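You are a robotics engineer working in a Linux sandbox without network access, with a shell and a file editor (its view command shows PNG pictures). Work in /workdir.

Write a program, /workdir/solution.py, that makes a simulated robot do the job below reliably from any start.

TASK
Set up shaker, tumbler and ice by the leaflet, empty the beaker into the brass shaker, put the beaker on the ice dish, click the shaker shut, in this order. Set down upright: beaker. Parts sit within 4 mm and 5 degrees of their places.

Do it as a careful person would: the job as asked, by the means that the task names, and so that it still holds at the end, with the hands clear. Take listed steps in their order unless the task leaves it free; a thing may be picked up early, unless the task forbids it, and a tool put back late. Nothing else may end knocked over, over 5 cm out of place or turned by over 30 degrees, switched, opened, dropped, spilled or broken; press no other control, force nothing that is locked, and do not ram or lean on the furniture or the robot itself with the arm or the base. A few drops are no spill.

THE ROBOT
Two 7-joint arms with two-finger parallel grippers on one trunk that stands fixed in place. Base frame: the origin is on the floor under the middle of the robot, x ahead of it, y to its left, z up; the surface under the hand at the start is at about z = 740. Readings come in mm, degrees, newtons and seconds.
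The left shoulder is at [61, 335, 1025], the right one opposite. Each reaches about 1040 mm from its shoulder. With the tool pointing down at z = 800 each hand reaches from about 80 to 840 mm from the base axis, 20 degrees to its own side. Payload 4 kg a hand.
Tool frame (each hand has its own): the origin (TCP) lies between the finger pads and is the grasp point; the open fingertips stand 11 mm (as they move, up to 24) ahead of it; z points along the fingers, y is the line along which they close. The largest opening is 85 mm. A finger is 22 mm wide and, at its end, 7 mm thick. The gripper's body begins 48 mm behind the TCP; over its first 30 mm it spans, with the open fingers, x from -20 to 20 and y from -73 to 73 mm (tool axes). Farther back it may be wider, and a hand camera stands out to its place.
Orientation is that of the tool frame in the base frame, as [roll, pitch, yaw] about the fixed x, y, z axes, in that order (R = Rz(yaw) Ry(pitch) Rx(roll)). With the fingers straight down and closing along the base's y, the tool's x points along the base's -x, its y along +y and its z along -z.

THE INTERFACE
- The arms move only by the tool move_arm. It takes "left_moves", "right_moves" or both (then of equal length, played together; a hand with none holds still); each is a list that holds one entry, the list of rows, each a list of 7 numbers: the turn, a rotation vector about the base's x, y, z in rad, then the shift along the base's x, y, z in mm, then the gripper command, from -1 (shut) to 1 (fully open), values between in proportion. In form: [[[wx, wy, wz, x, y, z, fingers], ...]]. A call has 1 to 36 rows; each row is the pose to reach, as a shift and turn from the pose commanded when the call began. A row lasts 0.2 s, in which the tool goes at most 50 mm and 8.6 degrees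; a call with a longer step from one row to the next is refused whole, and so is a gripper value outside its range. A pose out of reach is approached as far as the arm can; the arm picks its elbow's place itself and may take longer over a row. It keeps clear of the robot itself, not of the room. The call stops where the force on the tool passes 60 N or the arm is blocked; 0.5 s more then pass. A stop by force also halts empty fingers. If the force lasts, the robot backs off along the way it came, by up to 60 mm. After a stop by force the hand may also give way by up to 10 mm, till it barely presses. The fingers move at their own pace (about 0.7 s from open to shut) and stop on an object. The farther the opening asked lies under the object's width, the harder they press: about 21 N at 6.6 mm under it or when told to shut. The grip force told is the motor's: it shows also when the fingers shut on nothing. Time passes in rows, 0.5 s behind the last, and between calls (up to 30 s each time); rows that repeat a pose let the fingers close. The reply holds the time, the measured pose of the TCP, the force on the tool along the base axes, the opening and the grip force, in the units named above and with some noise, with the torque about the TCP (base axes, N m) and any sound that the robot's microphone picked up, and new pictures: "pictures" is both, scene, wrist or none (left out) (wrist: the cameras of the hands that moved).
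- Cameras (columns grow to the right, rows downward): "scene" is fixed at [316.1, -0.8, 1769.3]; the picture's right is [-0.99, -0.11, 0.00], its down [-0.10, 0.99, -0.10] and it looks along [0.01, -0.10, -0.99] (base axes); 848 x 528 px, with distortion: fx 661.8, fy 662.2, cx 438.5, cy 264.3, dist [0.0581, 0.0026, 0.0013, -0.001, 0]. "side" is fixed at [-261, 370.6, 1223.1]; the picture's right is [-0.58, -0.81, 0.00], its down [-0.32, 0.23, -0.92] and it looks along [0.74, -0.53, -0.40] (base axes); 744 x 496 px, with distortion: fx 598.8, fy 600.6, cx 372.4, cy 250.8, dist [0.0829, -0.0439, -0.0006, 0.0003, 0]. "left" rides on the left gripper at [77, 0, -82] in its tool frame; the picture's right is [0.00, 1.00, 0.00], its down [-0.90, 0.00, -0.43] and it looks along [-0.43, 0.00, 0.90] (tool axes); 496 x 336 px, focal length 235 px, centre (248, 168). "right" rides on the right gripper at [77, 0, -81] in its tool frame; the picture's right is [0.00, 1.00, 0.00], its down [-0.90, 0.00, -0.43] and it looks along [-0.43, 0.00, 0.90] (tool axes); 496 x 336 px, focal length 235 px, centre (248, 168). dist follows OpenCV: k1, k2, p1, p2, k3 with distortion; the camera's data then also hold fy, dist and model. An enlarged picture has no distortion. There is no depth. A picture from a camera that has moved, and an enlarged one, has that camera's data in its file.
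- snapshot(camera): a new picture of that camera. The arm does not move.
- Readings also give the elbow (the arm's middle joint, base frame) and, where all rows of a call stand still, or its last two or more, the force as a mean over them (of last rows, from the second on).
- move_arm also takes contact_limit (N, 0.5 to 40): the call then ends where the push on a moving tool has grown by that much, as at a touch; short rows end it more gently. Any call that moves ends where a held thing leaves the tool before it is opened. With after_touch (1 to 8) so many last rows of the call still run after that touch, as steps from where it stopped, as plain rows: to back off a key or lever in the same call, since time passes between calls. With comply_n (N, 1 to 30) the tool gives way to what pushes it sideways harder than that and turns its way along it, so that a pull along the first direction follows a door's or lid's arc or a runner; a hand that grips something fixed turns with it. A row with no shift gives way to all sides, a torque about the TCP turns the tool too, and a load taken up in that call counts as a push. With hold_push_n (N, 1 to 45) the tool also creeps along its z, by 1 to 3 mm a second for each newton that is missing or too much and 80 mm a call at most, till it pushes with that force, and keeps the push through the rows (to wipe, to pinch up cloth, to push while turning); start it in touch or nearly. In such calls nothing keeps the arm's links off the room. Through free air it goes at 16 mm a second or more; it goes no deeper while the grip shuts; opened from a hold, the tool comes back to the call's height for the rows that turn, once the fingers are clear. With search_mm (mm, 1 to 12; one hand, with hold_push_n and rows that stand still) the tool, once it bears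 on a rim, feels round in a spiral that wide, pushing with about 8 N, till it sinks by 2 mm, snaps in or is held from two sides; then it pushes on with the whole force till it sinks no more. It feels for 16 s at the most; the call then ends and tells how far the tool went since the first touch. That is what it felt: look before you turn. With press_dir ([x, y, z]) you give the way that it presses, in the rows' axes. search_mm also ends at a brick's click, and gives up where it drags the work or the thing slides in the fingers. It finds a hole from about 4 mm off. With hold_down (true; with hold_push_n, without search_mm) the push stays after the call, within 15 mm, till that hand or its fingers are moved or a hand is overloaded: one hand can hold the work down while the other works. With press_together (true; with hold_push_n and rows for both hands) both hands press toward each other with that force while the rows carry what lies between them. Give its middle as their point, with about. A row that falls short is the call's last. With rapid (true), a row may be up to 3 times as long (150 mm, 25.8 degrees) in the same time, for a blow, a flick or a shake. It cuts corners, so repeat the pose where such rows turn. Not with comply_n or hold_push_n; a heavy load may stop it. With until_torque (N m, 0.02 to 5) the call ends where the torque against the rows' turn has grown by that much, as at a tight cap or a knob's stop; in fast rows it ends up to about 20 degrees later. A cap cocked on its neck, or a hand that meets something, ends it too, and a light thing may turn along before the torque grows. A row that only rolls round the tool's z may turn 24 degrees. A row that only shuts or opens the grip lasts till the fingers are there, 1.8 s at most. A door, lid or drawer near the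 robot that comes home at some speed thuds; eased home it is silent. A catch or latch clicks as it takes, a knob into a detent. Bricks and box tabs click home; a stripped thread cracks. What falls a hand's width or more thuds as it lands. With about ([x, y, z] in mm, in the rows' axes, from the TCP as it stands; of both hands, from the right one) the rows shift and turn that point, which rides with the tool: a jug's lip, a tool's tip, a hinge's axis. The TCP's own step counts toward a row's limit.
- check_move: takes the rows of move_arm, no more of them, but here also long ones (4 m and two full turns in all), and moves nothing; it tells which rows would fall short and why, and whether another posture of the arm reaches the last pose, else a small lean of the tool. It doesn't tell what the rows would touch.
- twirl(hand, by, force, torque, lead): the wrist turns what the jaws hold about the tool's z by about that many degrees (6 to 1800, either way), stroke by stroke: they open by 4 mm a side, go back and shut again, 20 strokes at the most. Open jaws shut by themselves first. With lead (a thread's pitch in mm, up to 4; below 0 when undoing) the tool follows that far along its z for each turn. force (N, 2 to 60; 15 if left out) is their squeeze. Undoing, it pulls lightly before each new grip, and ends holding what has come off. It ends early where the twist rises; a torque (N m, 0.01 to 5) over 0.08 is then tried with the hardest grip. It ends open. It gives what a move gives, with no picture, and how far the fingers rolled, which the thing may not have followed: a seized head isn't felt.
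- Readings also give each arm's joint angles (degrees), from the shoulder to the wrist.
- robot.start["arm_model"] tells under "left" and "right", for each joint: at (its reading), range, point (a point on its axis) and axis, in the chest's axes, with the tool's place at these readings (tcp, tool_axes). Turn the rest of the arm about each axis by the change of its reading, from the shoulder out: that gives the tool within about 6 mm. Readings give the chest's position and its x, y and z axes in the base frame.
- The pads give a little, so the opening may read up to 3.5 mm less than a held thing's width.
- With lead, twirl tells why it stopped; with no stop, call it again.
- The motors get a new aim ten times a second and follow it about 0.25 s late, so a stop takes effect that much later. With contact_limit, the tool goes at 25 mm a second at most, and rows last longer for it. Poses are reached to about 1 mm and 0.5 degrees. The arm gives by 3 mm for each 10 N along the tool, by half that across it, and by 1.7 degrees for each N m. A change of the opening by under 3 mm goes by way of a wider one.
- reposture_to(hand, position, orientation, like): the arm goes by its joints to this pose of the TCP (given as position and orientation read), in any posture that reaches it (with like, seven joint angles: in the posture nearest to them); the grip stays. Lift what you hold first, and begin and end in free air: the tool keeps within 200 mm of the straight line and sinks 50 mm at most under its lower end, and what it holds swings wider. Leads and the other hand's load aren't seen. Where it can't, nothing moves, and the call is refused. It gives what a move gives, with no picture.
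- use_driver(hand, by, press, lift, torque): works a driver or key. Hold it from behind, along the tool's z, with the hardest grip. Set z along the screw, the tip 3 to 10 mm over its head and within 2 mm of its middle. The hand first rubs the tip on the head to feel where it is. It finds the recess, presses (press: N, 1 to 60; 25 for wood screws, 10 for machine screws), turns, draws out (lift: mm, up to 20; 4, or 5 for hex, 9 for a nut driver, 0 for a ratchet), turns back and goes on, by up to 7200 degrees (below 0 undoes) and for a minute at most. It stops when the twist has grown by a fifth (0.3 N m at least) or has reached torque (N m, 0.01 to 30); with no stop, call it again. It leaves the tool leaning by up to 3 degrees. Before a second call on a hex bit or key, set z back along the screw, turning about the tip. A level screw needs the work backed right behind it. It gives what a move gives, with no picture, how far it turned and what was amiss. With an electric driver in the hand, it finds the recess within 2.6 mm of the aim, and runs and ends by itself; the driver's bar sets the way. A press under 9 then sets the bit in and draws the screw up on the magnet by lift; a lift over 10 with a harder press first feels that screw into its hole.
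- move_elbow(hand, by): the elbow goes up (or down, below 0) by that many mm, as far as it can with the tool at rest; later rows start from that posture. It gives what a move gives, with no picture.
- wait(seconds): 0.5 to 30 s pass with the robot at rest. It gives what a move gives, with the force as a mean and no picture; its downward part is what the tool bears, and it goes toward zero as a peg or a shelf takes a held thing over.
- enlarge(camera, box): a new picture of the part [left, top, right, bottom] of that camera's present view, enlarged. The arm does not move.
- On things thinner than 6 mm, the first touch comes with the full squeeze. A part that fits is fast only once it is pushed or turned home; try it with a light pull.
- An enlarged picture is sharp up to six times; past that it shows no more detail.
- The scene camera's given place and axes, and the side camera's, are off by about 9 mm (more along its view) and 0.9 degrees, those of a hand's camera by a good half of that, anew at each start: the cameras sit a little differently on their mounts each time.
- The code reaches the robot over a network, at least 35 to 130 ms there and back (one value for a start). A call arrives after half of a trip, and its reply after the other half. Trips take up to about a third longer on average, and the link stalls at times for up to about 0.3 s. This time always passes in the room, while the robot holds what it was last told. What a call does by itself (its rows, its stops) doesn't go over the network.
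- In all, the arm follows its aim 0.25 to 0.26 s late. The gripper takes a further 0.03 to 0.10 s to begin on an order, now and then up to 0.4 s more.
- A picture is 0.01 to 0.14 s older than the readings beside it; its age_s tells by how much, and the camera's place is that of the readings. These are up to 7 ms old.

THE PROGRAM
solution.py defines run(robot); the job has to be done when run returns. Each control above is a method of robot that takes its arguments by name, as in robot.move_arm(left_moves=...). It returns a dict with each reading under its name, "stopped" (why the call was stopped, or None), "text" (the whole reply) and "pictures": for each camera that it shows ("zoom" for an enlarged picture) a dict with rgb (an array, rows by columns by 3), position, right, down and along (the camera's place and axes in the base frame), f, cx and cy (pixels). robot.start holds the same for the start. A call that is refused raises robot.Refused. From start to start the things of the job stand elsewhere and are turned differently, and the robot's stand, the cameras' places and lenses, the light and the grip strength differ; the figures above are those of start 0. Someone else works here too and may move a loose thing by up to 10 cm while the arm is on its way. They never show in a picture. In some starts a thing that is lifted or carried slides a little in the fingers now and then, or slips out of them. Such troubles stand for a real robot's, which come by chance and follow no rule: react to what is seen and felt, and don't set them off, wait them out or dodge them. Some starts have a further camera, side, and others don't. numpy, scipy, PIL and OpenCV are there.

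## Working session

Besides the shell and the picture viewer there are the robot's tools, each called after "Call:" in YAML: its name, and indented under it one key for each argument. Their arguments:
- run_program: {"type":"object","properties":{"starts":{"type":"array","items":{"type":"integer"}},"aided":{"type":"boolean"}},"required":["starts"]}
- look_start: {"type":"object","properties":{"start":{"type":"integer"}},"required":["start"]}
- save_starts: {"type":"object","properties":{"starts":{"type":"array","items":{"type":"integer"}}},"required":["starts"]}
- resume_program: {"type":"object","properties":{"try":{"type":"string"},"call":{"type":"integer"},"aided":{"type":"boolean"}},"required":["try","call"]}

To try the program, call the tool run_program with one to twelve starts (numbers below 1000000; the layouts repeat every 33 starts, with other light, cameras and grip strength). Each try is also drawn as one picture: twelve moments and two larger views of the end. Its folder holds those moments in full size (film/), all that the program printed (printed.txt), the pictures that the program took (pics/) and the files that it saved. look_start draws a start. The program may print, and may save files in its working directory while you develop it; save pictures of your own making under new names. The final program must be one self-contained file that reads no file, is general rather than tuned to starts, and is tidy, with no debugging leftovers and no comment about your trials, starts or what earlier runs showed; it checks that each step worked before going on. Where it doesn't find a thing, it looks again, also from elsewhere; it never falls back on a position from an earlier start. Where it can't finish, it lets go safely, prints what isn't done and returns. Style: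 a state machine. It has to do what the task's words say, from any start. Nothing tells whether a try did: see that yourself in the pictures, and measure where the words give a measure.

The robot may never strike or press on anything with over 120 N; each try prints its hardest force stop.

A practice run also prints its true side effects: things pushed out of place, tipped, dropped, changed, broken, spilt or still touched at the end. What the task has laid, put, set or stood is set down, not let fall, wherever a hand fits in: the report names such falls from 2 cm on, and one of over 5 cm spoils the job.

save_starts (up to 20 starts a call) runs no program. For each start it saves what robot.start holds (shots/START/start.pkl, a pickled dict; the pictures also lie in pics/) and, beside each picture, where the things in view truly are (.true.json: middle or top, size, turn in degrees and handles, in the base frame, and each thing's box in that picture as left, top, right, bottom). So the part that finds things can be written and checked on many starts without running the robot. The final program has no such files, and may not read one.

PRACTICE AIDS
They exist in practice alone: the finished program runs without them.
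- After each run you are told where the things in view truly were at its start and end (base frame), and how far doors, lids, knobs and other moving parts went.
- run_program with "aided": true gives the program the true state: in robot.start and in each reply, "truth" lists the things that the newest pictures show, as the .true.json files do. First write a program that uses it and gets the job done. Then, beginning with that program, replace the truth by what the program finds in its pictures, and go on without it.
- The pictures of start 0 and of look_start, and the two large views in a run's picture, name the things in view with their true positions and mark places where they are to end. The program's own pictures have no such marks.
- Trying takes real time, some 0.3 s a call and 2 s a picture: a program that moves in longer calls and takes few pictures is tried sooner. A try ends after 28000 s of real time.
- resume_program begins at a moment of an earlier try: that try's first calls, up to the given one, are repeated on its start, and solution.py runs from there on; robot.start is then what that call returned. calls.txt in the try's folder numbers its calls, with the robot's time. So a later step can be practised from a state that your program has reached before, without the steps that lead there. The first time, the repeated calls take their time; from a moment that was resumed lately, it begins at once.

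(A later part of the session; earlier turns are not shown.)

```bash
cd /workdir && cat src/40_find.py src/50_plan.py
```

```text
# ---------------------------------------------------------------- finding things

GROUND = ("board", "stand", "dish")
LEVEL = [20, 20, 0.01, 0.01, 0.01, 15]


def blended(views, grid, z, feature):
    """A colour feature on the plane at height z, averaged over the views that show each place."""
    total, count = np.zeros(grid.size[::-1], np.float32), np.zeros(grid.size[::-1], np.float32)
    for view in views:
        image, valid = view.plan(grid, z)
        total += feature(image) * valid
        count += valid
    return np.where(count > 0, total / np.maximum(count, 1), total.sum() / max(count.sum(), 1)).astype(np.float32)


def match_pattern(field, grid, z, pattern, size, yaws, count):
    """The places and yaws where the field is most like pattern(x, y), which is 1, -1 or, to ignore, 0."""
    half = int(size / grid.step)
    offsets = np.dstack(np.meshgrid(*[np.arange(-half, half + 1) * grid.step] * 2))
    scores = []
    for yaw in yaws:
        kernel = pattern(offsets @ level(yaw)[:2], offsets @ level(yaw + 90)[:2]).astype(np.float32)
        kernel = np.where(kernel > 0, 1 / (kernel > 0).sum(), kernel / (kernel < 0).sum()).astype(np.float32)
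        scores.append(cv2.filter2D(field, -1, kernel))
    best = np.argmax(scores, 0)
    return [(score, Pose(grid.place(row, column, z), turn(UP, yaws[best[row, column]])))
            for score, row, column in peaks(np.max(scores, 0), count, int(30 / grid.step))]


def patch(x, y, half_x, half_y, border):
    return 2.0 * ((abs(x) < half_x) & (abs(y) < half_y)) - ((abs(x) < half_x + border) & (abs(y) < half_y + border))


def dish_pattern(x, y):
    return patch(x, y, 95, 39, 14)


def stand_pattern(x, y):
    wells = sum(np.hypot(x - at, y) < radius for at, radius in Stand.WELLS.values())
    return np.where(wells, -1, patch(x, y, 100, 50, 8))


def leaflet_pattern(x, y):
    return patch(x - 20, y, 20, 212, 30) * (x < 40)


def greyness(rgb):
    return -np.clip(warmth(rgb), 0.05, 0.35)


def paleness(rgb):
    return greyness(rgb) + np.clip(np.asarray(rgb, np.float32)[..., 2] / 700, 0, 0.2)


def guess_stand(views):
    """How well the views show something like the stand, and its rough pose."""
    grid = Grid([100, -600], [950, 600], 4.0)
    field = blended(views, grid, TABLE + 30, lambda rgb: greyness(rgb) - rgb[..., 0] / np.float32(900))
    return match_pattern(field, grid, TABLE + 10, stand_pattern, 125, np.arange(0, 360, 10), 1)[0]


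class Space:
    """How well some views agree, at each place and height, on a level edge of each direction, and on brass."""

    DIRECTIONS = BRASS = 8
    FULL = 300

    def __init__(self, views, low, high, step, contrast):
        self.grid, self.pad = Grid(low, high, step), int(105 / step)
        self.heights = np.arange(low[2], high[2] + 2 * step, 2 * step)
        columns, rows = self.grid.size
        self.space = np.zeros((len(self.heights), self.BRASS + 1, rows + 2 * self.pad, columns + 2 * self.pad), np.int16)
        total = self.space[:, :, self.pad:-self.pad, self.pad:-self.pad]
        count = np.zeros((len(self.heights), 1, rows, columns), np.int16)
        wide, middle = Grid(np.array(low[:2]) - 40, np.array(high[:2]) + 40, step / 2), self.heights.mean()
        for view in views:
            maps, eye = self.maps(*view.plan(wide, middle), contrast), view.camera.p
            for k, z in enumerate(self.heights):
                scale = (eye[2] - middle) / (eye[2] - z)
                shift = (eye[:2] + scale * (self.grid.low - eye[:2]) - wide.low) / wide.step
                M = np.column_stack([2 * scale * np.eye(2), shift])
                for layer, source in zip([*total[k], count[k, 0]], maps):
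                    layer += cv2.warpAffine(source, M, self.grid.size, flags=cv2.INTER_LINEAR | cv2.WARP_INVERSE_MAP)
        for layer, seen in zip(total, count):
            layer[:] = layer / (seen / np.float32(self.FULL) + 0.6)

    def maps(self, image, valid, contrast):
        slopes, maps = colour_slopes(image, 0.8), []
        valid = cv2.erode(valid.astype(np.uint8), np.ones((7, 7))).astype(np.float32)
        for a in np.arange(self.DIRECTIONS) * np.pi / self.DIRECTIONS:
            strength = np.maximum(edge_strength(slopes, np.float32(np.cos(a)), np.float32(np.sin(a))), 0)
            strength = cv2.dilate(strength / (strength + contrast), np.ones((3, 3)))
            maps.append(cv2.blur(strength, (3, 3)) - 0.7 * cv2.blur(strength, (21, 21)))
        return [(a * valid * self.FULL).astype(np.int16) for a in maps + [cv2.blur(brassiness(image), (5, 5)), 1]]

    def match(self, poses, count, line=None, inside=(), outside=()):
        """The best places for an edge line, or for brass with none around it, tried in each of the poses."""
        columns, rows = self.grid.size
        scores = np.zeros((len(poses), rows, columns), np.int16)
        for score, pose in zip(scores, poses):
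            if line:
                points, tangents = pose(line[0]), line[1] @ pose.R.T
                across = np.arctan2(-tangents[:, 0], tangents[:, 1]) / np.pi * self.DIRECTIONS
                channels = np.round(across).astype(int) % self.DIRECTIONS
            else:
                points = pose(np.vstack([inside, outside]))
                channels = np.full(len(points), self.BRASS)
            layers = np.abs(points[:, 2:] - self.heights).argmin(1)
            cells = self.pad + np.round(points[:, :2] / self.grid.step).astype(int)
            for k, (layer, channel, (x, y)) in enumerate(zip(layers, channels, cells)):
                add = np.add if line or k < len(inside) else np.subtract
                add(score, self.space[layer, channel, y:y + rows, x:x + columns], out=score)
        best = scores.argmax(0)
        return [poses[best[row, column]].shifted(self.grid.place(row, column, 0))
                for _, row, column in peaks(scores.max(0), count, int(14 / self.grid.step))]


def ground(points, others):
    """The height of the table, board, stand or dish under each point."""
    points = np.atleast_2d(points)
    return np.max([np.full(len(points), TABLE)] + [other.top(points) for other in others if other.kind in GROUND], 0)


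def grounded(thing, others):
    """The thing's pose, raised or lowered till it rests on what is under it."""
    skin = thing.shape.skin()
    points = thing.pose(skin - 3 * unit(skin * [1, 1, 0]))
    return thing.pose.shifted(UP * (ground(points, others) - points[:, 2]).max())


def stays_level(shape, pose, others, margin):
    """Whether a thing of this shape, set down level at this pose, has its middle that far within what bears it."""
    foot = shape.skin() * [1, 1, 0]
    return (ground(pose(circle(margin, 0)[0]), others) > ground(pose(foot), others).max() - 1).all()


def tilted(tilt, azimuth):
    return turn(level(azimuth + 90), tilt)


def looks_right(thing, views):
    """From 0 to 1, how well the colours at the thing's pose suit its kind."""
    if thing.kind in ("cube", "stand", "beaker"):
        return 1.0
    if thing.kind in ("dish", "leaflet"):
        probes = oblong(84, 29, 8, 5)[0] if thing.kind == "dish" else stroke([5, -200, 10], [5, 200, 10])[0]
        grey, count = np.zeros((2, len(probes)))
        for view in views:
            shown, colours = view.colours(thing.pose(probes))
            grey[shown] += warmth(colours) < 0.25
            count += shown
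        return float(np.interp(np.mean((grey + 0.05) / (count + 0.1)), [0.3, 0.9], [0, 1]))
    sides = [thing.pose(thing.shape.near_side(thing.pose.local(view.camera.p))) for view in views]
    colours = np.vstack([view.colours(side)[1] for view, side in zip(views, sides)])
    if len(colours) < 8:
        return 0.7
    brass = float(np.interp(brassiness(colours).mean(), [0.15, 0.45], [0, 1]))
    if thing.kind in ("strainer", "tumbler"):
        return (1 - 0.7 * brass) * float(np.interp(np.median(redness(colours)), [0.1, 0.2], [1, 0]))
    return brass


def holds_drink(view, beaker):
    colours = view.colours(beaker.pose(np.vstack([circle(radius, 10, 12)[0] for radius in (6, 12, 18)])))[1]
    return len(colours) > 0 and np.median(redness(colours)) > 0.1


def clashes(thing, others):
    """Whether the thing would take up the room of another one."""
    for other in others:
        if other.kind == "board" or other.kind in GROUND and thing.kind not in ("dish", "leaflet"):
            continue
        a, b = sorted((thing, other), key=lambda one: one.shape.radius)
        if b.distance(a.centre) < (-5 if b.kind == "leaflet" else 0.75 * min(a.shape.radius, a.shape.height / 2)):
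            return True
    return False


def opaque(things):
    return [thing for thing in things if not thing.shape.clear and thing.kind not in GROUND]


def fit_resting(kind, guess, views, reach, others):
    """Fits a thing that rests on something; where it stands about level, it is taken to stand level."""
    shape, hiding = SHAPES[kind], opaque(others)
    freedom = {"leaflet": LEVEL, "dish": [20, 20, 6, 5, 5, 10], "cube": [10, 10, 3, 12, 12, 15]}.get(kind)
    pose, score = fit_pose(shape, guess, views, reach, hiding, freedom)
    if reach > 10:
        pose, score = fit_pose(shape, pose, views, 6, hiding, freedom)
    thing = Thing(kind, pose, score)
    if kind != "leaflet":
        if pose.tilt < 6:
            flat = pose.turned(swing(pose.axis, UP), thing.centre)
            flat, flat_score = fit_pose(shape, flat.at_height(ground(flat.p, others)[0]), views, 3, hiding, LEVEL)
            if flat_score > (0.7 if stays_level(shape, flat, others, 3) else 1.0) * score:
                thing = Thing(kind, flat, max(score, flat_score))
        thing.score *= np.interp(thing.pose.gap(grounded(thing, others))[0], [7, 14], [1, 0.3])
    thing.score *= looks_right(thing, views)
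    return thing


class Search:
    """Looks for things in some views of one part of the table."""

    TILTS = {"shaker": (11,), "tumbler": (9, 16), "beaker": (), "strainer": (7, 13), "lid": (9,), "cap": (16,)}

    def __init__(self, views, middle, half):
        self.views, self.low, self.high = views, middle[:2] - half, middle[:2] + half
        self.spaces = {}

    def space(self, fine):
        if fine not in self.spaces:
            bottom, top, step, contrast = (33, 57, 1.4, 0.02) if fine else (8, 132, 2.4, 0.05)
            self.spaces = {fine: Space(self.views, [*self.low, TABLE + bottom], [*self.high, TABLE + top], step, contrast)}
        return self.spaces[fine]

    def pale(self, z, pattern, size, yaws, count):
        grid = Grid(self.low, self.high, 4.0)
        field = blended(self.views, grid, TABLE + z, paleness)
        return [pose for _, pose in match_pattern(field, grid, TABLE + z, pattern, size, yaws, count)]

    def guesses(self, kind, others):
        """Rough poses, each with how far it may be off."""
        shape = SHAPES[kind]
        if kind == "dish":
            found = self.pale(14, dish_pattern, 125, np.arange(0, 180, 6), 4)
            return [(pose.at_height(TABLE + z), 7) for pose in found for z in (0, 10)]
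        if kind == "leaflet":
            return [(pose, 16) for pose in self.pale(0, leaflet_pattern, 255, np.arange(-36, 37, 3), 4)]
        if kind == "cube":
            top = joined([stroke(*np.array([[17.7, -14, 36.2], [17.7, 14, 36.2]]) @ turn(UP, a), 3.5) for a in range(0, 360, 90)])
            poses = [Pose(UP * (TABLE + z), turn(UP, yaw)) for z in (0, 10, 14, 18) for yaw in np.arange(0, 90, 7.5)]
            return [(grounded(Thing(kind, pose), others), 4) for pose in self.space(True).match(poses, 10, top)]
        poses = [Pose(UP * TABLE), Pose(UP * (TABLE + 10))]
        poses += [Pose(UP * (TABLE + 6), tilted(tilt, a)) for tilt in self.TILTS[kind] for a in range(0, 360, 45)]
        rings = joined([circle(*ring, 28) for ring in shape.rings + ([(44, 8)] if kind == "lid" else [])])
        found = [(pose, 5) for pose in self.space(False).match(poses, 6, rings)]
        return found + ([(pose, 14) for pose in self.fallen_shakers()] if kind == "shaker" else [])

    def fallen_shakers(self):
        shape, found = SHAPES["shaker"], []
        inside = [(0, y, z) for y in (-28, -14, 14, 28) for z in range(8, 118, 17)]
        outside = [(0, y, z) for y in (-52, 52) for z in range(8, 118, 17)]
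        outside += [(0, y, z) for y in (-25, 0, 25) for z in (-30, -16, 140)]
        for tilt, height in ((87, 37), (55, 59)):
            turns = [tilted(tilt, a) for a in range(0, 360, 12)]
            poses = [Pose(UP * (TABLE + height) - R @ shape.middle, R) for R in turns]
            for pose in self.space(False).match(poses, 2, inside=inside, outside=outside):
                found += [pose, pose.turned(turn(UP, 180), pose(shape.middle))]
        return found

    def find(self, kind, others, hints=()):
        """The things of this kind that may be there, the likeliest first; hints are poses worth a try."""
        guesses = self.guesses(kind, others) + [(grounded(Thing(kind, pose), others), 11) for pose in hints]
        guesses = [guess for guess in guesses if not clashes(Thing(kind, guess[0]), others)]
        fitted = [fit_resting(kind, guess, self.views, reach, others) for guess, reach in guesses]
        found = []
        for thing in sorted(fitted, key=lambda thing: -thing.score):
            if not clashes(thing, others + found):
                found.append(thing)
        return found


# ---------------------------------------------------------------- planning

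class Hold:
    """How a kind of thing is held: the opening on approach, the width held, and the grips.

    A grip is the hand's lean from above towards the side, the TCP's height over the thing's foot,
    how far the TCP stays short of the thing's axis, and what that grip costs.
    """

    def __init__(self, opening, width, yaws, grips):
        self.opening, self.width, self.yaws = opening, width, np.arange(0, 360, yaws)
        self.grips = [(Pose(UP * height, tool_axes(0, lean)) @ Pose(-short * UP), cost)
                      for lean, height, short, cost in grips]


HOLDS = {
    "shaker": Hold(85, 76, 15, [(70, 62, 4, 0), (80, 60, 0, 0.7), (60, 76, 7, 1)]),
    "tumbler": Hold(85, 65, 15, [(0, 47, 0, 0), (20, 50, 0, 1), (-12, 48, 0, 1), (40, 48, 0, 2.5), (68, 48, 0, 4)]),
    "cube": Hold(52, 37, 90, [(0, 47, 0, 0)]),
    "dish": Hold(85, 78, 180, [(0, 16.5, 0, 0), (25, 19, 0, 1), (-15, 18, 0, 1)]),
    "beaker": Hold(85, 56, 15, [(65, 62, 0, 0), (78, 64, 0, 0.7), (52, 68, 0, 1)]),
    "strainer": Hold(36, 16, 15, [(0, 35, 0, 0), (18, 22, 15, 1.5), (-15, 22, 15, 1.5)]),
    "lid": Hold(62, 40, 15, [(0, 62, 0, 0), (18, 50, 14, 1.5), (-15, 50, 14, 1.5)]),
    "cap": Hold(66, 46.5, 15, [(0, 27, 0, 0), (0, 32, 0, 1), (18, 16, 14, 1.5), (-15, 16, 14, 1.5)]),
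}
STAND_OFF = 70.0


def about_z(yaw):
    return Pose(R=turn(UP, yaw))


def backed_off(tool, distance=STAND_OFF):
    return tool @ Pose(-distance * UP)


class Body:
    """The hand at some opening, with the thing it holds, whose pose is in the tool frame."""

    FAR = 70.0

    def __init__(self, opening, held=None):
        self.centres, self.radii = hand_body(opening)
        if held:
            skin = held.pose(held.shape.skin())
            self.centres, self.radii = np.vstack([self.centres, skin]), np.append(self.radii, np.zeros(len(skin)))

    def gaps(self, poses, things):
        """For each pose the gap to the table and to each of the things."""
        points = np.array([pose(self.centres) for pose in poses])
        gaps = [(points[..., 2] - self.radii).min(1) - TABLE]
        for thing in things:
            near = np.linalg.norm(points - thing.centre, axis=-1) - self.radii < thing.size + self.FAR
            distance = np.full(near.shape, np.inf)
            distance[near] = thing.distance(points[near])
            gaps.append((distance - self.radii).min(1))
        return np.minimum(np.transpose(gaps), self.FAR)

    def crowding(self, poses, things):
        """For each pose a cost that grows as the hand gets nearer to things, and is endless where it touches."""
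        gaps = self.gaps(poses, things)
        return np.where(gaps.min(1) < 1, np.inf, (40 / (np.maximum(gaps, 0) + 2) ** 1.5).sum(1))


def strain(arm, poses, postures, margins):
    """A cost for postures near a joint's end, wound up, drawn in, or reaching over to the other side."""
    wrists = np.array([backed_off(pose, WRIST).p for pose in poses])
    wound = (((postures - Kinematics.EASY) / [250, 150, 120, 150, 120, 150, 130]) ** 2).sum(1)
    drawn_in = np.clip((8 - postures[:, 1]) / 10, 0, 1)
    across = np.maximum(0, -arm.sign * wrists[:, 1]) / 120
    at_trunk = (wrists[:, 0] < 200) & (np.abs(wrists[:, 1]) < 260)
    return np.where((margins < 4) | at_trunk, np.inf, (np.maximum(0, 28 - margins) / 10) ** 2 + wound + drawn_in + across)


def effort(arm, poses):
    return strain(arm, poses, *arm.kinematics.easy_postures(poses))


def heading_of(tool):
    return azimuth_of(tool.R[:, 1]) + 90


def crossing(start, end, count, long_way=False):
    """Poses on the line from start to end, turning about the vertical the short or the long way round."""
    spin = wrap(heading_of(end) - heading_of(start))
    spin -= np.copysign(360, spin) * long_way
    unspun = Pose(end.p, turn(UP, -spin) @ end.R)
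    between = [(part, start.towards(unspun, part)) for part in np.linspace(0, 1, count)]
    return [Pose(pose.p, turn(UP, spin * part) @ pose.R) for part, pose in between]


def raised(pose, height):
    return pose.at_height(max(height, pose.p[2]))


def route(body, start, end, things, long_way):
    """The lowest way from start to end that goes up, over and down and keeps well clear of the things."""
    count = int(max(start.gap(end)[0] / 20, 30 if long_way else start.gap(end)[1] / 10)) + 2
    for height in np.arange(end.p[2], max(end.p[2] + 1, 1160), 20):
        ends = raised(start, height), raised(end, height)
        if body.gaps(crossing(*ends, count, long_way), things).min() > 22:
            return crossing(*ends, 9, long_way) + [end]
    return None


# The beaker's tips: up to just before the drink flows, and then one for each row. The flow starts briskly,
# as a trickle would run down the outer wall.
TIPS_BEFORE = (0, 12, 24)
TIPS_POURING = (26, 30, 36, 42, 48, 54, 60, 65, 69, 72, 75, 78, 81, 84, 87, 90, 94, 98, 102, 106, 110, 115)
TIPS = TIPS_BEFORE + TIPS_POURING[2::2] + TIPS_POURING[-1:]
LIP_INSET = 25.0


def pouring_way(shaker, held, yaw, direction, gap, tips=TIPS):
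    """Tool poses that tip the held beaker in a direction, its lip over the shaker and its wall a gap off the rim."""
    ahead, beaker = level(direction), held.shape
    mouth = shaker.pose(UP * shaker.shape.height)
    way = []
    for tip in tips:
        t = np.radians(max(tip, 1))
        over = np.clip((gap + LIP_INSET * np.cos(t)) / np.sin(t), gap, beaker.height + 25)
        lip = mouth + (LIP_INSET - shaker.shape.radius) * ahead + over * UP
        upright = Pose(lip - beaker.radius * ahead - beaker.height * UP, turn(UP, yaw))
        way.append(upright.turned(tilted(tip, direction), lip) @ held.pose.inverse())
    return way


def kind_of(name):
    return name.split()[0]


class Scene:
    """The things on the table, by name, where they were last seen."""

    def __init__(self):
        self.things, self.beaker_full = {}, True

    def __getitem__(self, name):
        return self.things[name]

    def others(self, *names):
        return [thing for name, thing in self.things.items() if name not in names]

    def free_place(self, name, near, within, room):
        """The nearest level place on the board or the table that leaves that much room round the thing."""
        stand, shape = self["stand"].pose, SHAPES[kind_of(name)]
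        loose, skin = self.others(name, "board"), shape.skin()
        shifts = [np.array([x, y, 0.0]) for x, y in product(range(-within, within + 1, 6), repeat=2)]
        for shift in sorted((a for a in shifts if np.linalg.norm(a) <= within), key=np.linalg.norm):
            pose = Pose(near.p + shift, turn(UP, near.yaw))
            pose = pose.at_height(ground(pose.p, [self["board"]])[0])
            in_reach = (np.abs(stand.local(pose.p)[:2]) < (420, 160)).all()
            nearby = (other for other in loose if np.linalg.norm(other.centre - pose.p) < other.size + 2 * shape.radius + room)
            if in_reach and all(other.distance(pose(skin)).min() > room for other in nearby):
                if stays_level(shape, pose, self.others(name), 16):
                    return pose
        return None
```

```bash
cd /workdir && cat src/60_hand.py
```

```text
# ---------------------------------------------------------------- a hand with its camera

class Hand:
    """Moves clear of the scene's things, looks at them, and plans how to take them and set them down."""

    def __init__(self, link, side, scene):
        self.arm, self.scene = Arm(link, side), scene
        self.mount = Pose()
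        self.first_view = self.view(link.robot.start["pictures"][side], 7)
        self.camera = self.arm.pose.inverse() @ self.first_view.told
        self.held, self.parked, self.tangled = None, False, False

    # moving

    @property
    def body(self):
        return Body(HOLDS[self.held.kind].width if self.held else self.arm.opening, self.held)

    @property
    def holds(self):
        return self.held is not None and self.arm.width > HOLDS[self.held.kind].width - 9

    def move(self, *way, **options):
        """Moves; gives whether a touch that was asked for ended the move. Any other stop is trouble."""
        stopped = self.arm.move(*way, **options)
        if self.held and not self.holds:
            raise Trouble(f"the {self.held.kind} slipped out of the fingers")
        if stopped and not ("contact_limit" in options and "force" in stopped):
            self.tangled = True
            raise Trouble(stopped)
        return bool(stopped)

    def way_to(self, goal, slack=np.inf):
        """A clear way that the arm can follow, to end within slack of its easiest posture; or None."""
        kinematics, fits = self.arm.kinematics, []
        easy = kinematics.easy_postures([goal])[0][0]
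        for long_way in (False, True):
            way = route(self.body, self.arm.aim, goal, self.scene.others(), long_way)
            if way:
                (posture,), (margin,) = kinematics.follow(self.arm.joints, [way])
                off = np.abs(posture - easy)
                off[[0, 2]] *= min(1, abs(posture[1]) / 20)
                if margin > 2 and off.max() < slack:
                    fits.append((off.max() + 60 * long_way, way))
        return next((way for _, way in sorted(fits, key=lambda fit: fit[0]) if self.arm.reaches(way)), None)

    def aloft(self, azimuth, heading):
        """A pose with the fingers down, high above the things and at an easy distance from the shoulder."""
        azimuth = self.arm.sign * np.clip(self.arm.sign * azimuth, -45, 70)
        return Pose(self.arm.kinematics.shoulder + 420 * level(azimuth), tool_axes(heading)).at_height(TABLE + 305)

    def untangle(self, goal):
        """Goes by the joints, high above the things, into the posture that suits the goal."""
        arm, kinematics = self.arm, self.arm.kinematics
        here, there = (self.aloft(arm.outward(backed_off(pose, WRIST).p), heading_of(pose)) for pose in (arm.aim, goal))
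        arm.move(raised(arm.aim, TABLE + 230), here)
        if arm.pose.p[2] < TABLE + 270:
            arm.move(raised(arm.aim, TABLE + 305))
        if arm.pose.p[2] < TABLE + 240:
            raise Trouble("the arm cannot rise")
        like = kinematics.follow(kinematics.easy_postures([goal])[0], [[there]])[0]
        place, axes = kinematics.forward(like)[:2]
        if not arm.reposture(Pose(place[0], axes[0]), like[0]):
            for pose in (here, there):
                arm.reposture(pose, kinematics.easy_postures([pose])[0][0])
        self.tangled = False

    def travel(self, goal):
        """Goes to a pose over the things; the beaker is kept upright, and carried gently while it is full."""
        beaker = self.held is not None and self.held.kind == "beaker"
        full = beaker and self.scene.beaker_full
        way = self.way_to(goal) if beaker else None if self.tangled else self.way_to(goal, 75)
        self.parked = False
        if way is None and not full:
            self.untangle(goal)
            way = self.way_to(goal)
        if way is None:
            raise Trouble("there is no clear way")
        self.move(*way, **({"speed": 110, "spin": 25} if full else {}), gently=self.held is not None, rest=1)

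    def park(self):
        if not self.parked:
            self.travel(self.aloft(42 * self.arm.sign, 42 * self.arm.sign))
            self.parked = True

    # looking

    def view(self, picture, margin=2.5):
        view = View(picture, self.mount)
        view.hidden = finger_mask(view, self.arm.pose, self.arm.width, margin)
        return view

    def enlarged(self, left, top, width, height):
        box = [int(left), int(top), int(left + width), int(top + height)]
        return self.arm.link.call("enlarge", camera=self.arm.side, box=box)["pictures"]["zoom"]

    def wide_picture(self):
        """All that the camera sees, put together from four enlarged quarters."""
        height, width = np.array(self.first_view.rgb.shape[:2]) // 2
        tiles = [[self.enlarged(x, y, width, height) for x in (0, width)] for y in (0, height)]
        return dict(tiles[0][0], rgb=np.vstack([np.hstack([tile["rgb"] for tile in row]) for row in tiles]))

    def close_view(self, point, radius):
        """An enlarged view of the ball round a point."""
        lens, full = self.first_view, np.array(self.first_view.rgb.shape[1::-1], float)
        seen = (self.arm.pose @ self.camera @ self.mount).local(point)
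        depth = max(seen[2], 40)
        size = full * np.clip(2 * lens.f * radius / depth / full[1], 0.2, 1)
        corner = np.clip(lens.centre + lens.f * seen[:2] / depth - size / 2, 0, full - size)
        return self.view(self.enlarged(*corner, *size))

    def look_from(self, target, heading, lean, distance):
        """Brings the camera as near to that viewpoint as is comfortable."""
        choices = []
        for more_lean, farther, turned in product((0, -8, 8, 16, -16, 28), (0, -40, 40, 90), (0, -25, 25, -60, 60)):
            R = tool_axes(heading + turned, lean + more_lean)
            eye = target - (distance + farther) * R @ unit([-0.2, 0, 1])
            choices.append((abs(more_lean) / 8 + abs(farther) / 64 + abs(turned) / 24, Pose(eye - R @ self.camera.p, R)))
        costs, poses = zip(*choices)
        tight = self.body.gaps(poses, self.scene.others()).min(1) < 25
        costs = np.array(costs) + np.where(tight, np.inf, 0.5 * effort(self.arm, poses))
        if not np.isfinite(costs.min()):
            raise Trouble("there is no place to look from")
        self.travel(poses[int(costs.argmin())])

    def look_round(self, target, viewpoints, radius=None):
        """Views of a place from (heading, lean, distance), with headings counted from the arm's own way out.

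        A viewpoint that cannot be reached is left out, as long as there is another one.
        """
        views = []
        for k, (heading, lean, distance) in enumerate(viewpoints):
            try:
                self.look_from(target, self.arm.outward(target) + heading * self.arm.sign, lean, distance)
            except Trouble:
                if not views and k == len(viewpoints) - 1:
                    raise
            else:
                views.append(self.close_view(target, radius) if radius else self.view(self.wide_picture(), 7))
        return views

    def calibrate(self, views, rough):
        """Sets the camera's mount right by views of the stand; gives the stand's pose."""
        fits = []
        for pose, yaw in product((guess_stand(views)[1], rough), (0, 180)):
            self.mount.p, self.mount.R = np.zeros(3), np.eye(3)
            fits.append((*fit_mount(SHAPES["stand"], pose @ about_z(yaw), views), self.mount.p, self.mount.R))
        pose, score, self.mount.p, self.mount.R = max(fits, key=lambda fit: fit[1])
        if score < 0.4:
            raise Trouble("the stand is not seen well")
        return pose

    def recognise(self, thing, others):
        """The thing as seen from here, with a low score if it is no longer about where it was."""
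        views = [self.close_view(thing.centre, min(thing.size, 100) + 14)]
        seen = Thing(thing.kind, *fit_pose(thing.shape, thing.pose, views, 5, opaque(others), LEVEL))
        seen.score *= looks_right(seen, views)
        return seen

    def look_at_held(self):
        """Measures how the thing sits in the fingers; gives the view, whose camera is in the tool frame."""
        held = self.held
        view = self.close_view(self.arm.pose(held.centre), held.size + 8)
        view.told = self.arm.pose.inverse() @ view.told
        fits = [fit_pose(held.shape, held.pose, [view], reach, freedom=[4, 0.3, 4, 0.5, 5, 0.5]) for reach in (3, 12)]
        pose, score = fits[int(fits[1][1] > fits[0][1] + 0.05)]
        if score > 0.25:
            self.held = Thing(held.kind, pose, score)
        return view

    def look_past_held(self, base):
        """The base that the held thing is over, as this hand sees it from here."""
        views = [self.close_view(base.pose(0.8 * base.shape.height * UP), base.shape.radius + 12)]
        hiding = opaque([Thing(self.held.kind, self.arm.pose @ self.held.pose)])
        seen = Thing(base.kind, *fit_pose(base.shape, base.pose, views, 4, hiding, LEVEL[:5] + [0.01]))
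        return seen if seen.score > 0.33 and seen.pose.gap(base.pose)[0] < 4 else base

    # planning

    def rate(self, poses, hold, things, lift):
        """The cost of opening or closing the hand at each pose, and of coming and going there."""
        wide, shut = Body(hold.opening), Body(hold.width)
        costs = wide.crowding(poses, things) + shut.crowding(poses, things)
        for distance in (0.4 * STAND_OFF, STAND_OFF):
            costs += wide.crowding([backed_off(pose, distance) for pose in poses], things) / 2
        for stage in (poses, [backed_off(pose) for pose in poses], [pose.shifted(lift * UP) for pose in poses]):
            free = np.flatnonzero(np.isfinite(costs))
            if len(free):
                costs[free] += effort(self.arm, [stage[k] for k in free]) / 3
        return costs

    def ways_to_take(self, name, target):
        """Grips for the thing, in its own frame, with what each costs, setting it down at the target included."""
        thing, ways = self.scene[name], []
        hold = HOLDS[thing.kind]
        for grip, cost in hold.grips:
            grips = [about_z(yaw) @ grip for yaw in hold.yaws]
            picks = [thing.pose @ grip for grip in grips]
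            places = [target.tool(grip.inverse(), hold.width) for grip in grips]
            taking = self.rate(picks, hold, self.scene.others(name), 100)
            setting = self.rate(places, hold, self.scene.others(name, *target.entered), target.lift)
            for pick, grip, first in zip(picks, grips, taking):
                turns = np.array([pick.gap(place)[1] for place in places]) / 120
                ways.append((cost + first + (setting + turns).min(), grip))
        return [way for way in ways if np.isfinite(way[0])]

    def yaw_to_set_down(self, target):
        """How the held thing is best turned about its axis when it is set down at the target."""
        hold = HOLDS[self.held.kind]
        places = [target.tool(self.held.pose @ about_z(yaw), hold.width) for yaw in hold.yaws]
        costs = self.rate(places, hold, self.scene.others(*target.entered), target.lift)
        costs += np.array([self.arm.aim.gap(place)[1] for place in places]) / 120
        if not np.isfinite(costs.min()):
            raise Trouble(f"there is no room to set the {self.held.kind} down")
        return hold.yaws[int(costs.argmin())]

    def ways_to_pour(self, held, start, joints):
        """Ways to pour a beaker held like that into the shaker, as the arguments of pouring_way, the easiest first."""
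        shaker, bare, choices = self.scene["shaker"], Body(HOLDS["beaker"].width), []
        own = heading_of(held.pose.inverse())
        for aside in (0, -30, 30, -55, 55, -75, 75, -90, 90):
            clear = (gap for gap in range(14, 48, 4)
                     if bare.gaps(pouring_way(shaker, held, -own, aside, gap), [shaker]).min() > 8)
            choices += [(heading - own, heading + aside, gap) for gap in islice(clear, 1) for heading in range(0, 360, 15)]
        ways = [pouring_way(shaker, held, *choice) for choice in choices]
        costs = np.array([gap / 8 + start.gap(way[0])[1] / 90 for (_, _, gap), way in zip(choices, ways)])
        start = raised(start, ways[0][0].p[2])
        postures, margins = self.arm.kinematics.follow(joints, [crossing(start, way[0], 4) + way for way in ways])
        costs += strain(self.arm, [way[-1] for way in ways], postures, margins)
        laden, others = Body(HOLDS["beaker"].width, held), self.scene.others("shaker", "beaker")
        for k in np.flatnonzero(np.isfinite(costs)):
            gap = laden.gaps(ways[k], others).min()
            costs[k] += 20 / gap if gap > 7 else np.inf
        return [choices[k] for k in np.argsort(costs) if np.isfinite(costs[k])]

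    def could_pour(self, grip):
        pick = self.scene["beaker"].pose @ grip
        joints = self.arm.kinematics.easy_postures([pick])[0][0]
        return len(self.ways_to_pour(Thing("beaker", grip.inverse()), pick, joints)) > 2


class Target:
    """Where a thing is to be set down, and how far above that its foot may meet a rim.

    A cube is let go where the fingertips get no deeper into the vessel, at the height deepest.
    """

    def __init__(self, pose, rim=5.0, deepest=-np.inf, entered=()):
        self.pose, self.rim, self.deepest, self.entered = pose, rim, deepest, entered
        self.lift = rim + 22

    def tool(self, held, width):
        """The tool's pose at letting go of a thing that has the pose held in the tool frame."""
        return raised(self.pose @ held.inverse(), self.deepest + fingertip(width))
```

```bash
cd /workdir && cat src/70_job.py
```

```text
# ---------------------------------------------------------------- the job

class Step:
    """Putting a thing of some kind on or in a base; steps of one stage may be done in any order.

    The seat is where its foot belongs in the base's frame, and rim how far above that the foot may catch.
    The fingertips go at most depth below a vessel's rim. A part that clicks home is pushed with up to push.
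    """

    def __init__(self, stage, words, kind, base, seat, rim, depth=None, push=0.0):
        self.stage, self.words, self.kind, self.base, self.seat = stage, words, kind, base, Pose(seat)
        self.rim, self.depth, self.push = rim, depth, push


STEPS = (
    Step(1, "the shaker in the large well", "shaker", "stand", [Stand.WELLS["shaker"][0], 0, Stand.FLOOR], 12),
    Step(1, "the tumbler in the small well", "tumbler", "stand", [Stand.WELLS["tumbler"][0], 0, Stand.FLOOR], 12),
    Step(2, "the first cube in the shaker", "cube", "shaker", [0, 0, 3.5], 63, depth=35),
    Step(3, "the second cube in the shaker", "cube", "shaker", [0, 0, 40.5], 63, depth=35),
    Step(4, "the third cube in the tumbler", "cube", "tumbler", [0, 0, 8], 25, depth=0),
    Step(5, "the ice dish lying level", "dish", "board", [0, 0, 0], 5),
    Step(6, "the beaker emptied into the shaker and stood on the dish", "beaker", "dish", [0, 0, Dish.FLOOR], 5),
    Step(7, "the strainer in the shaker", "strainer", "shaker", [0, 0, 110.5], 8),
    Step(8, "the lid clicked on", "lid", "shaker", [0, 0, 109], 9, push=19),
    Step(9, "the cap clicked on", "cap", "lid", [0, 0, 40], 18, push=13),
)
CUBES = ("cube 1", "cube 2", "cube 3")
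NAMES = ("leaflet", "dish", "shaker", "beaker", "lid", "strainer", "tumbler", "cap") + CUBES
TRIES = 8
NUDGES = [np.zeros(3)] + [size * level(a + more) for size, more in ((1.5, 0), (2.8, 30)) for a in (0, 180, 60, 240, 120, 300)]

# Viewpoints are (heading, lean, distance). Those over the table come after a place,
# given from the stand and out to the hand's own side.
OVER_THE_TABLE = (((20, 310), 80, 15, 390), ((-50, 220), 0, 0, 390), ((100, 260), 0, 25, 400))
OVER_IT_AGAIN = (((-90, 340), 30, 10, 340), ((130, 340), 60, 25, 340), ((130, 110), -20, 25, 340), ((-90, 110), -40, 20, 340))
ROUND_THE_STAND = ((-80, 42, 300), (0, 32, 300), (80, 15, 300))
ROUND_A_PLACE = ((70, 0, 280), (0, 35, 280), (-70, 30, 280))
FROM_ABOVE = ((0, 11.3, 240),)
FROM_TWO_SIDES = ((40, 32, 230), (-40, 32, 230))


def level_gap(a, b):
    return float(np.linalg.norm((a - b)[:2]))


class Job:
    """The state machine: each state is a method that returns the next state."""

    def __init__(self, robot):
        self.link, self.scene = Link(robot), Scene()
        self.left, self.right = (Hand(self.link, side, self.scene) for side in HANDS)
        self.hand = self.right
        self.steps, self.placed = list(STEPS), []
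        self.views, self.region, self.last_seen = [], None, None
        self.tries = self.looks = self.misses = self.clicks_before = 0
        self.name = self.grip = self.target = self.yaw = self.origin = None
        self.setting_aside = self.seated = False

    def run(self):
        state = self.survey
        while state:
            try:
                state = state()
            except (Trouble, self.link.robot.Refused) as trouble:
                last_resort = {self.give_up: self.finish, self.finish: None}
                state = last_resort.get(state, self.retry(trouble, self.recover))

    def retry(self, why, state):
        """That state, as long as there are tries left for the step."""
        print(f"Trouble: {why}")
        self.tries += 1
        return state if self.tries < TRIES else self.give_up

    @property
    def step(self):
        return self.steps[0]

    @property
    def clicked(self):
        return self.step.push > 0 and self.link.clicks > self.clicks_before

    def use(self, hand):
        """Makes it the working hand, with the other one out of its way."""
        (self.right if hand is self.left else self.left).park()
        self.hand = hand
        return hand

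    def nearer_hand(self, point):
        return self.use(self.left if point[1] > self.scene["stand"].pose.p[1] else self.right)

    # finding the things

    def set_stand(self, pose):
        """The board lies under the stand; till all things are found, room is left for them round it."""
        self.scene.things.update(stand=Thing("stand", pose), board=Thing("board", pose.at_height(TABLE)))
        self.scene.things["unseen"] = Thing("unseen", pose.at_height(TABLE))

    def over_the_table(self, hand, viewpoints):
        views, middle = [], self.scene["stand"].pose.p
        for (ahead, out), heading, lean, distance in viewpoints:
            hand.look_from(middle + [ahead, out * hand.arm.sign, 10], heading * hand.arm.sign, lean, distance)
            views.append(hand.view(hand.wide_picture(), 7))
        return views

    def survey(self):
        """Looks over the table with each hand, and sets each hand's camera right by the stand."""
        known, self.views = self.views + [self.left.first_view, self.right.first_view], []
        self.set_stand(max((guess_stand([view]) for view in known), key=lambda guess: guess[0])[1])
        self.scene.things["leaflet"] = Thing("leaflet", Pose(self.scene["board"].pose.p + [200, 0, 0]))
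        for hand in (self.right, self.left):
            self.use(hand)
            views = self.over_the_table(hand, OVER_THE_TABLE)
            views += hand.look_round(self.scene["stand"].centre, ROUND_THE_STAND)
            self.views += views
            self.set_stand(hand.calibrate(views, self.scene["stand"].pose))
        del self.scene.things["leaflet"]
        self.region = (self.scene["stand"].pose.p + [50, 0, 0], np.array([290, 480]))
        return self.take_stock

    def take_stock(self):
        """Finds in the newest views whatever is missing."""
        things, search = self.scene.things, Search(self.views, *self.region)
        things.pop("unseen", None)
        missing = [name for name in NAMES if name not in things]
        for kind in dict.fromkeys(map(kind_of, missing)):
            names = [name for name in missing if kind_of(name) == kind]
            if kind == "cube" and "dish" in things and self.looks == 0:
                search = Search(self.views, things["dish"].centre, 200)
            lost = self.name in names and self.last_seen is not None
            hints = [self.last_seen, Pose(self.last_seen.p), self.origin or self.last_seen] if lost else []
            found = search.find(kind, self.scene.others(), hints)
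            if lost and kind != "cube" and level_gap(self.last_seen.p, self.target.pose.p) < 60:
                found = sorted(found + [self.seen_at_target(self.views)], key=lambda thing: -thing.score)
            sure = (0.15 if kind == "leaflet" else 0.36) * (1 - 0.08 * self.looks)
            things.update((name, thing) for name, thing in zip(names, found) if thing.score > sure)
        if any(name not in things for name in NAMES):
            return self.look_again
        self.looks, self.last_seen = 0, None
        return self.choose if self.target else self.examine_ice

    def seen_at_target(self, views):
        """The thing in hand as it may lie on its target, out of true."""
        kind = kind_of(self.name)
        pose, hiding = self.target.pose.shifted(5 * UP), opaque(self.scene.others(self.name, *self.placed))
        for reach in (14, 4):
            pose, score = fit_pose(SHAPES[kind], pose, views, reach, hiding)
        seen = Thing(kind, pose)
        seen.score = score * looks_right(seen, views)
        return seen

    def look_again(self):
        """Takes new views: first round the place where a lost thing was, then over the whole table."""
        self.looks += 1
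        if self.looks > 4:
            print("Not found:", ", ".join(name for name in NAMES if name not in self.scene.things))
            return self.give_up
        self.set_stand(self.scene["stand"].pose)
        if self.last_seen is not None and self.looks == 1:
            place = np.append(self.last_seen.p[:2], np.clip(self.last_seen.p[2], TABLE + 25, TABLE + 80))
            self.views, self.region = self.nearer_hand(place).look_round(place, ROUND_A_PLACE), (place, 190)
            self.forget_what_has_moved(place)
            return self.take_stock
        viewpoints = OVER_THE_TABLE if self.looks == 3 else OVER_IT_AGAIN
        for hand in (self.hand, self.right if self.hand is self.left else self.left):
            self.views = self.views[-9:] + self.over_the_table(self.use(hand), viewpoints)
        self.region = (self.scene["stand"].pose.p + [50, 0, 0], np.array([290, 540]))
        return self.take_stock

    def forget_what_has_moved(self, place):
        """What has moved one thing may have moved its neighbours."""
        for name in self.loose("leaflet"):
            thing = self.scene[name]
            if level_gap(thing.centre, place) < 130:
                seen = fit_resting(thing.kind, thing.pose, self.views, 4, self.scene.others(name, "unseen"))
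                if seen.score < 0.55 * min(thing.score, 0.6):
                    del self.scene.things[name]

    def examine_ice(self):
        """The clear cubes get a closer look."""
        centres = np.array([self.scene[name].centre for name in CUBES])
        middle = centres.mean(0)
        radius = np.linalg.norm(centres - middle, axis=1).max() + 30
        views = self.nearer_hand(middle).look_round(middle, ROUND_A_PLACE, radius) + self.views
        for name in CUBES:
            self.scene.things[name] = fit_resting("cube", self.scene[name].pose, views, 7, self.scene.others(name))
        return self.choose

    def loose(self, *but):
        """The names of the things that are on the table and not yet at their places."""
        return [name for name in NAMES if name in self.scene.things and name not in (*self.placed, *but)]

    def lose(self, pose):
        """Goes to look for the thing in hand, round the pose where it last was."""
        self.scene.things.pop(self.name, None)
        self.last_seen, self.seated = pose, False
        return self.look_again

    # one step: choose, approach, grasp, (pour,) carry, let down, (press,) release, check, (push home)

    def target_for(self, step):
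        base = self.scene[step.base]
        if step.kind == "dish":
            dish = self.scene["dish"].pose
            steady = dish.tilt < 3 and stays_level(SHAPES["dish"], dish, self.scene.others("dish"), 12)
            return Target(dish if steady else self.scene.free_place("dish", dish, 42, 4) or dish)
        if step.depth is None:
            return Target(base.pose @ step.seat, step.rim)
        inside = [name for name in self.placed if name in CUBES]
        return Target(base.pose @ step.seat, step.rim, base.pose.p[2] + base.shape.height - step.depth, [step.base] + inside)

    def choose_grip(self, names):
        """Chooses one of the things, the hand and the grip; after a failure, chance has a say in it."""
        ways = [(cost + 0.5 * (hand is not self.hand), name, hand, grip) for name in names
                for hand in (self.left, self.right) for cost, grip in hand.ways_to_take(name, self.target)]
        chance = np.random.default_rng(self.tries).uniform(0, 1.5 * max(0, self.tries - 1), len(ways))
        for k in np.argsort([way[0] for way in ways] + chance)[:30]:
            _, name, hand, grip = ways[k]
            if not self.to_be_poured(name) or hand.could_pour(grip):
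                self.name, self.grip = name, grip
                self.use(hand)
                return True
        return False

    def to_be_poured(self, name):
        return name == "beaker" and self.scene.beaker_full and not self.setting_aside

    def choose(self):
        """Chooses the next step, and how to take its thing."""
        if not self.steps:
            return self.finish
        self.name, self.setting_aside, self.seated = None, False, False
        for step in [step for step in self.steps if step.stage == self.step.stage]:
            self.steps.insert(0, self.steps.pop(self.steps.index(step)))
            self.target = self.target_for(step)
            if step.kind == "dish" and (self.target.pose is self.scene["dish"].pose or self.tries > 3):
                self.name, self.target, self.seated = "dish", Target(self.scene["dish"].pose), True
                return self.check
            if self.choose_grip([name for name in self.loose() if kind_of(name) == step.kind]):
                return self.approach
        return self.retry(f"there is no room to handle the {self.step.kind}", self.make_room)

    def make_room(self):
        """Sets aside the loose thing that is nearest to the step's thing or to its target; failing that, the thing itself."""
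        own = next(name for name in self.loose() if kind_of(name) == self.step.kind)
        crowded = np.vstack([pose(SHAPES[self.step.kind].skin()) for pose in (self.scene[own].pose, self.target.pose)])
        gaps = {name: self.scene[name].distance(crowded).min() for name in self.loose("leaflet", "dish", own)}
        self.setting_aside = True
        for name in sorted((name for name in gaps if gaps[name] < 50), key=gaps.get) + [own]:
            place = self.scene.free_place(name, self.scene[name].pose, 240, 55)
            if place and (place.gap(self.scene[name].pose)[0] > 10 or self.scene[name].pose.tilt > 6):
                self.target = Target(place)
                if self.choose_grip([name]):
                    return self.approach
        self.name = own
        return self.lose(self.scene[own].pose)

    def approach(self):
        """Goes over the thing, then nearer, and makes sure each time that it is still there."""
        hand, thing = self.hand, self.scene[self.name]
        hand.arm.opening = HOLDS[thing.kind].opening
        hover = backed_off(thing.pose @ self.grip)
        overhead = raised(hover, thing.centre[2] + thing.size + 35)
        for pose in (overhead, hover) if overhead.p[2] > hover.p[2] + 10 else (hover,):
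            hand.travel(pose)
            seen = hand.recognise(thing, self.scene.others(self.name))
            if seen.score < 0.28:
                return self.retry(f"the {self.name} is not where it was", self.lose(thing.pose))
        self.scene.things[self.name] = seen
        return self.choose if seen.pose.gap(thing.pose)[0] > 5 else self.grasp

    def grasp(self):
        hand, arm, thing = self.hand, self.hand.arm, self.scene[self.name]
        pick = arm.allowing_for_sag(thing.pose @ self.grip)
        hand.move(backed_off(pick, STAND_OFF - 12), speed=60)
        if hand.move(pick, contact_limit=3) and arm.pose.gap(pick)[0] > 3:
            raise Trouble(f"the hand met something on the way to the {self.name}")
        arm.set_fingers(0)
        if abs(arm.width - HOLDS[thing.kind].width) > 5:
            raise Trouble(f"the fingers do not hold the {self.name} as they should")
        self.origin, self.misses = self.scene.things.pop(self.name).pose, 0
        hand.held = Thing(thing.kind, self.grip.inverse())
        if hand.move(arm.aim.shifted(25 * UP), contact_limit=14):
            self.target, self.setting_aside, self.seated = Target(self.origin), True, True
            hand.move(pick, contact_limit=3)
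            raise Trouble(f"the {self.name} is stuck")
        return self.pour if self.to_be_poured(self.name) else self.carry

    def pour(self):
        hand, arm, shaker = self.hand, self.hand.arm, self.scene["shaker"]
        hand.look_at_held()
        for choice in hand.ways_to_pour(hand.held, arm.aim, arm.joints)[:15]:
            way = pouring_way(shaker, hand.held, *choice)
            if arm.reaches(crossing(raised(arm.aim, way[0].p[2]), way[0], 4) + way):
                break
        else:
            raise Trouble("there is no way to pour from this grip")
        hand.travel(way[0])
        hand.look_at_held()
        way = pouring_way(shaker, hand.held, *choice)
        if not arm.reaches(way):
            raise Trouble("the arm cannot pour from here")
        try:
            hand.move(*way[:len(TIPS_BEFORE)], speed=80, spin=15, gently=True)
            stopped = arm.play(pouring_way(shaker, hand.held, *choice, TIPS_POURING) + way[-1:] * 12)
            if stopped:
                raise Trouble(stopped)
        finally:
            reached = int(np.argmin([arm.pose.gap(pose)[1] for pose in way]))
            hand.move(*way[reached::-1], speed=120, spin=25, gently=True)
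        if holds_drink(hand.look_at_held(), hand.held):
            raise Trouble("there is still drink in the beaker")
        self.scene.beaker_full = False
        return self.carry

    def setting_pose(self):
        held = self.hand.held
        return self.target.tool(held.pose @ about_z(self.yaw), HOLDS[held.kind].width)

    def carry(self):
        """Brings the thing over its target, and measures both from there."""
        hand, step = self.hand, self.step
        self.yaw = hand.yaw_to_set_down(self.target)
        hand.travel(self.setting_pose().shifted(self.target.lift * UP))
        hand.look_at_held()
        if not self.setting_aside and self.scene[step.base].kind not in GROUND:
            self.scene.things[step.base] = hand.look_past_held(self.scene[step.base])
            self.target = self.target_for(step)
        if self.target.entered and angle_between(self.setting_pose().axis, -UP) > 6:
            raise Trouble("the cube sits askew in the fingers")
        return self.let_down

    def let_down(self):
        """Lowers the thing till it touches; where it lands on a rim, it tries again a little to one side."""
        hand, arm, target = self.hand, self.hand.arm, self.target
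        place = self.setting_pose()
        place = place.shifted(turn(UP, heading_of(place)) @ NUDGES[self.misses])
        hand.move(arm.allowing_for_sag(place).shifted((target.rim + 13) * UP), speed=40, spin=20, rest=1)
        for height, speed in ((target.rim + 4, 15), (6, 25), (0, 10)) if target.entered else ((target.rim + 4, 15), (-8, 6)):
            if hand.move(arm.allowing_for_sag(place).shifted(height * UP), speed=speed, contact_limit=2.5):
                break
        if arm.pose.p[2] - place.p[2] < (15 if target.entered else 5.5):
            self.seated = True
            return self.press if self.step.push and not self.setting_aside else self.release
        self.misses += 1
        if target.entered or self.misses == len(NUDGES):
            raise Trouble(f"the {self.name} catches on something above its place")
        hand.move(arm.aim.shifted(12 * UP), speed=40, rest=1)
        hand.look_at_held()
        return self.let_down

    def press(self):
        """Pushes the held part down till it clicks."""
        hand, arm = self.hand, self.hand.arm
        if not self.clicked:
            hand.move(arm.aim.shifted(-12 * UP), speed=5, contact_limit=self.step.push)
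            hand.move(arm.pose)
        return self.release

    def release(self):
        hand, arm, target = self.hand, self.hand.arm, self.target
        kind, hand.held = hand.held.kind, None
        self.scene.things[self.name] = Thing(kind, target.pose)
        arm.set_fingers(HOLDS[kind].width + 5 if target.entered else HOLDS[kind].opening)
        hand.move(backed_off(arm.aim), speed=70, rest=1)
        return self.lose(target.pose) if self.setting_aside else self.check

    def check(self):
        """Looks whether the thing is at its place."""
        hand, target = self.hand, self.target
        thing = self.scene.things[self.name] = Thing(self.step.kind, target.pose)
        hand.arm.opening = FULL_OPENING
        views = hand.look_round(thing.centre, FROM_ABOVE if target.entered else FROM_TWO_SIDES, thing.size + 10)
        hiding = opaque(self.scene.others(self.name, *self.placed))
        flat = Thing(thing.kind, *fit_pose(thing.shape, target.pose, views, 9 if target.entered else 5, hiding, LEVEL))
        free = Thing(thing.kind, *fit_pose(thing.shape, flat.pose, views, 8 if target.entered else 3, hiding))
        if target.entered:
            in_place = max(flat.score, free.score) > 0.33
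        else:
            true = flat.pose.gap(target.pose)[0] < 4 and angle_between(free.pose.axis, target.pose.axis) < 5
            in_place = true and flat.score > 0.25
        if in_place:
            self.scene.things[self.name] = flat
        elif not self.clicked:
            return self.retry(f"the {self.name} is not at its place", self.lose(target.pose))
        return self.push_home if self.step.push and not self.clicked else self.next_step

    def push_home(self):
        """Presses on the part's top with the fingertips."""
        hand, arm, thing = self.hand, self.hand.arm, self.scene[self.name]
        arm.opening = 32 if thing.kind == "lid" else 12
        top = Pose(thing.pose.p + (thing.shape.height + fingertip(arm.opening)) * UP, tool_axes(arm.outward(thing.centre)))
        hand.travel(top.shifted(30 * UP))
        hand.move(arm.allowing_for_sag(top).shifted(-16 * UP), speed=6, contact_limit=32)
        hand.move(top.shifted(50 * UP), speed=70)
        return self.check if self.clicked else self.retry(f"the {self.name} does not click", self.lose(thing.pose))

    def next_step(self):
        print("Done:", self.steps.pop(0).words)
        self.placed.append(self.name)
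        self.name, self.origin, self.tries, self.clicks_before = None, None, 0, self.link.clicks
        return self.choose

    # when something went wrong, and the end

    def recover(self):
        """Gets the hand clear, and goes on from wherever the thing is now."""
        hand, arm = self.hand, self.hand.arm
        if self.region is None:
            return self.survey
        if hand.holds:
            if self.seated:
                return self.release
            arm.move(raised(arm.aim, min(arm.aim.p[2] + 40, TABLE + 240)), speed=60)
            return self.set_aside
        if hand.held:
            self.scene.things[self.name], hand.held = Thing(hand.held.kind, arm.pose @ hand.held.pose), None
        if arm.opening < 1 and arm.width > 3:
            arm.set_fingers(arm.width + 16)
        if arm.pose.p[2] < TABLE + 200:
            arm.move(backed_off(arm.aim), speed=70)
        arm.opening = FULL_OPENING
        if self.name not in self.scene.things:
            return self.look_again
        thing = self.scene[self.name]
        in_vessel = self.target.entered and level_gap(thing.centre, self.target.pose.p) < 25
        return self.check if (self.seated or in_vessel or self.clicked) and not self.setting_aside else self.lose(thing.pose)

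    def set_aside(self):
        """Heads for a free, level place, to take the thing anew from there."""
        place = self.scene.free_place(self.name, self.origin, 150, 30)
        self.target, self.setting_aside, self.misses = Target(place or self.origin), True, 0
        return self.carry

    def give_up(self):
        """Sets down what is held, at a free place or else right below, and lets go."""
        hand, arm = self.hand, self.hand.arm
        try:
            if hand.holds and not self.seated:
                for state in (self.set_aside, self.carry, self.let_down):
                    state()
        except (Trouble, self.link.robot.Refused) as trouble:
            print(f"Trouble: {trouble}")
        if hand.holds and not self.seated:
            arm.move(arm.aim.at_height(TABLE), speed=25, contact_limit=4)
        if arm.opening < 1:
            hand.held = None
            arm.set_fingers(arm.width + 16)
            arm.move(backed_off(arm.aim), speed=70)
        return self.finish

    def finish(self):
        for hand in (self.hand, self.left, self.right):
            try:
                hand.park()
            except (Trouble, self.link.robot.Refused):
                hand.arm.move(raised(hand.arm.aim, TABLE + 300))
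        print("Not done: " + "; ".join(step.words for step in self.steps) if self.steps else "The job is done.")


def run(robot):
    Job(robot).run()
```

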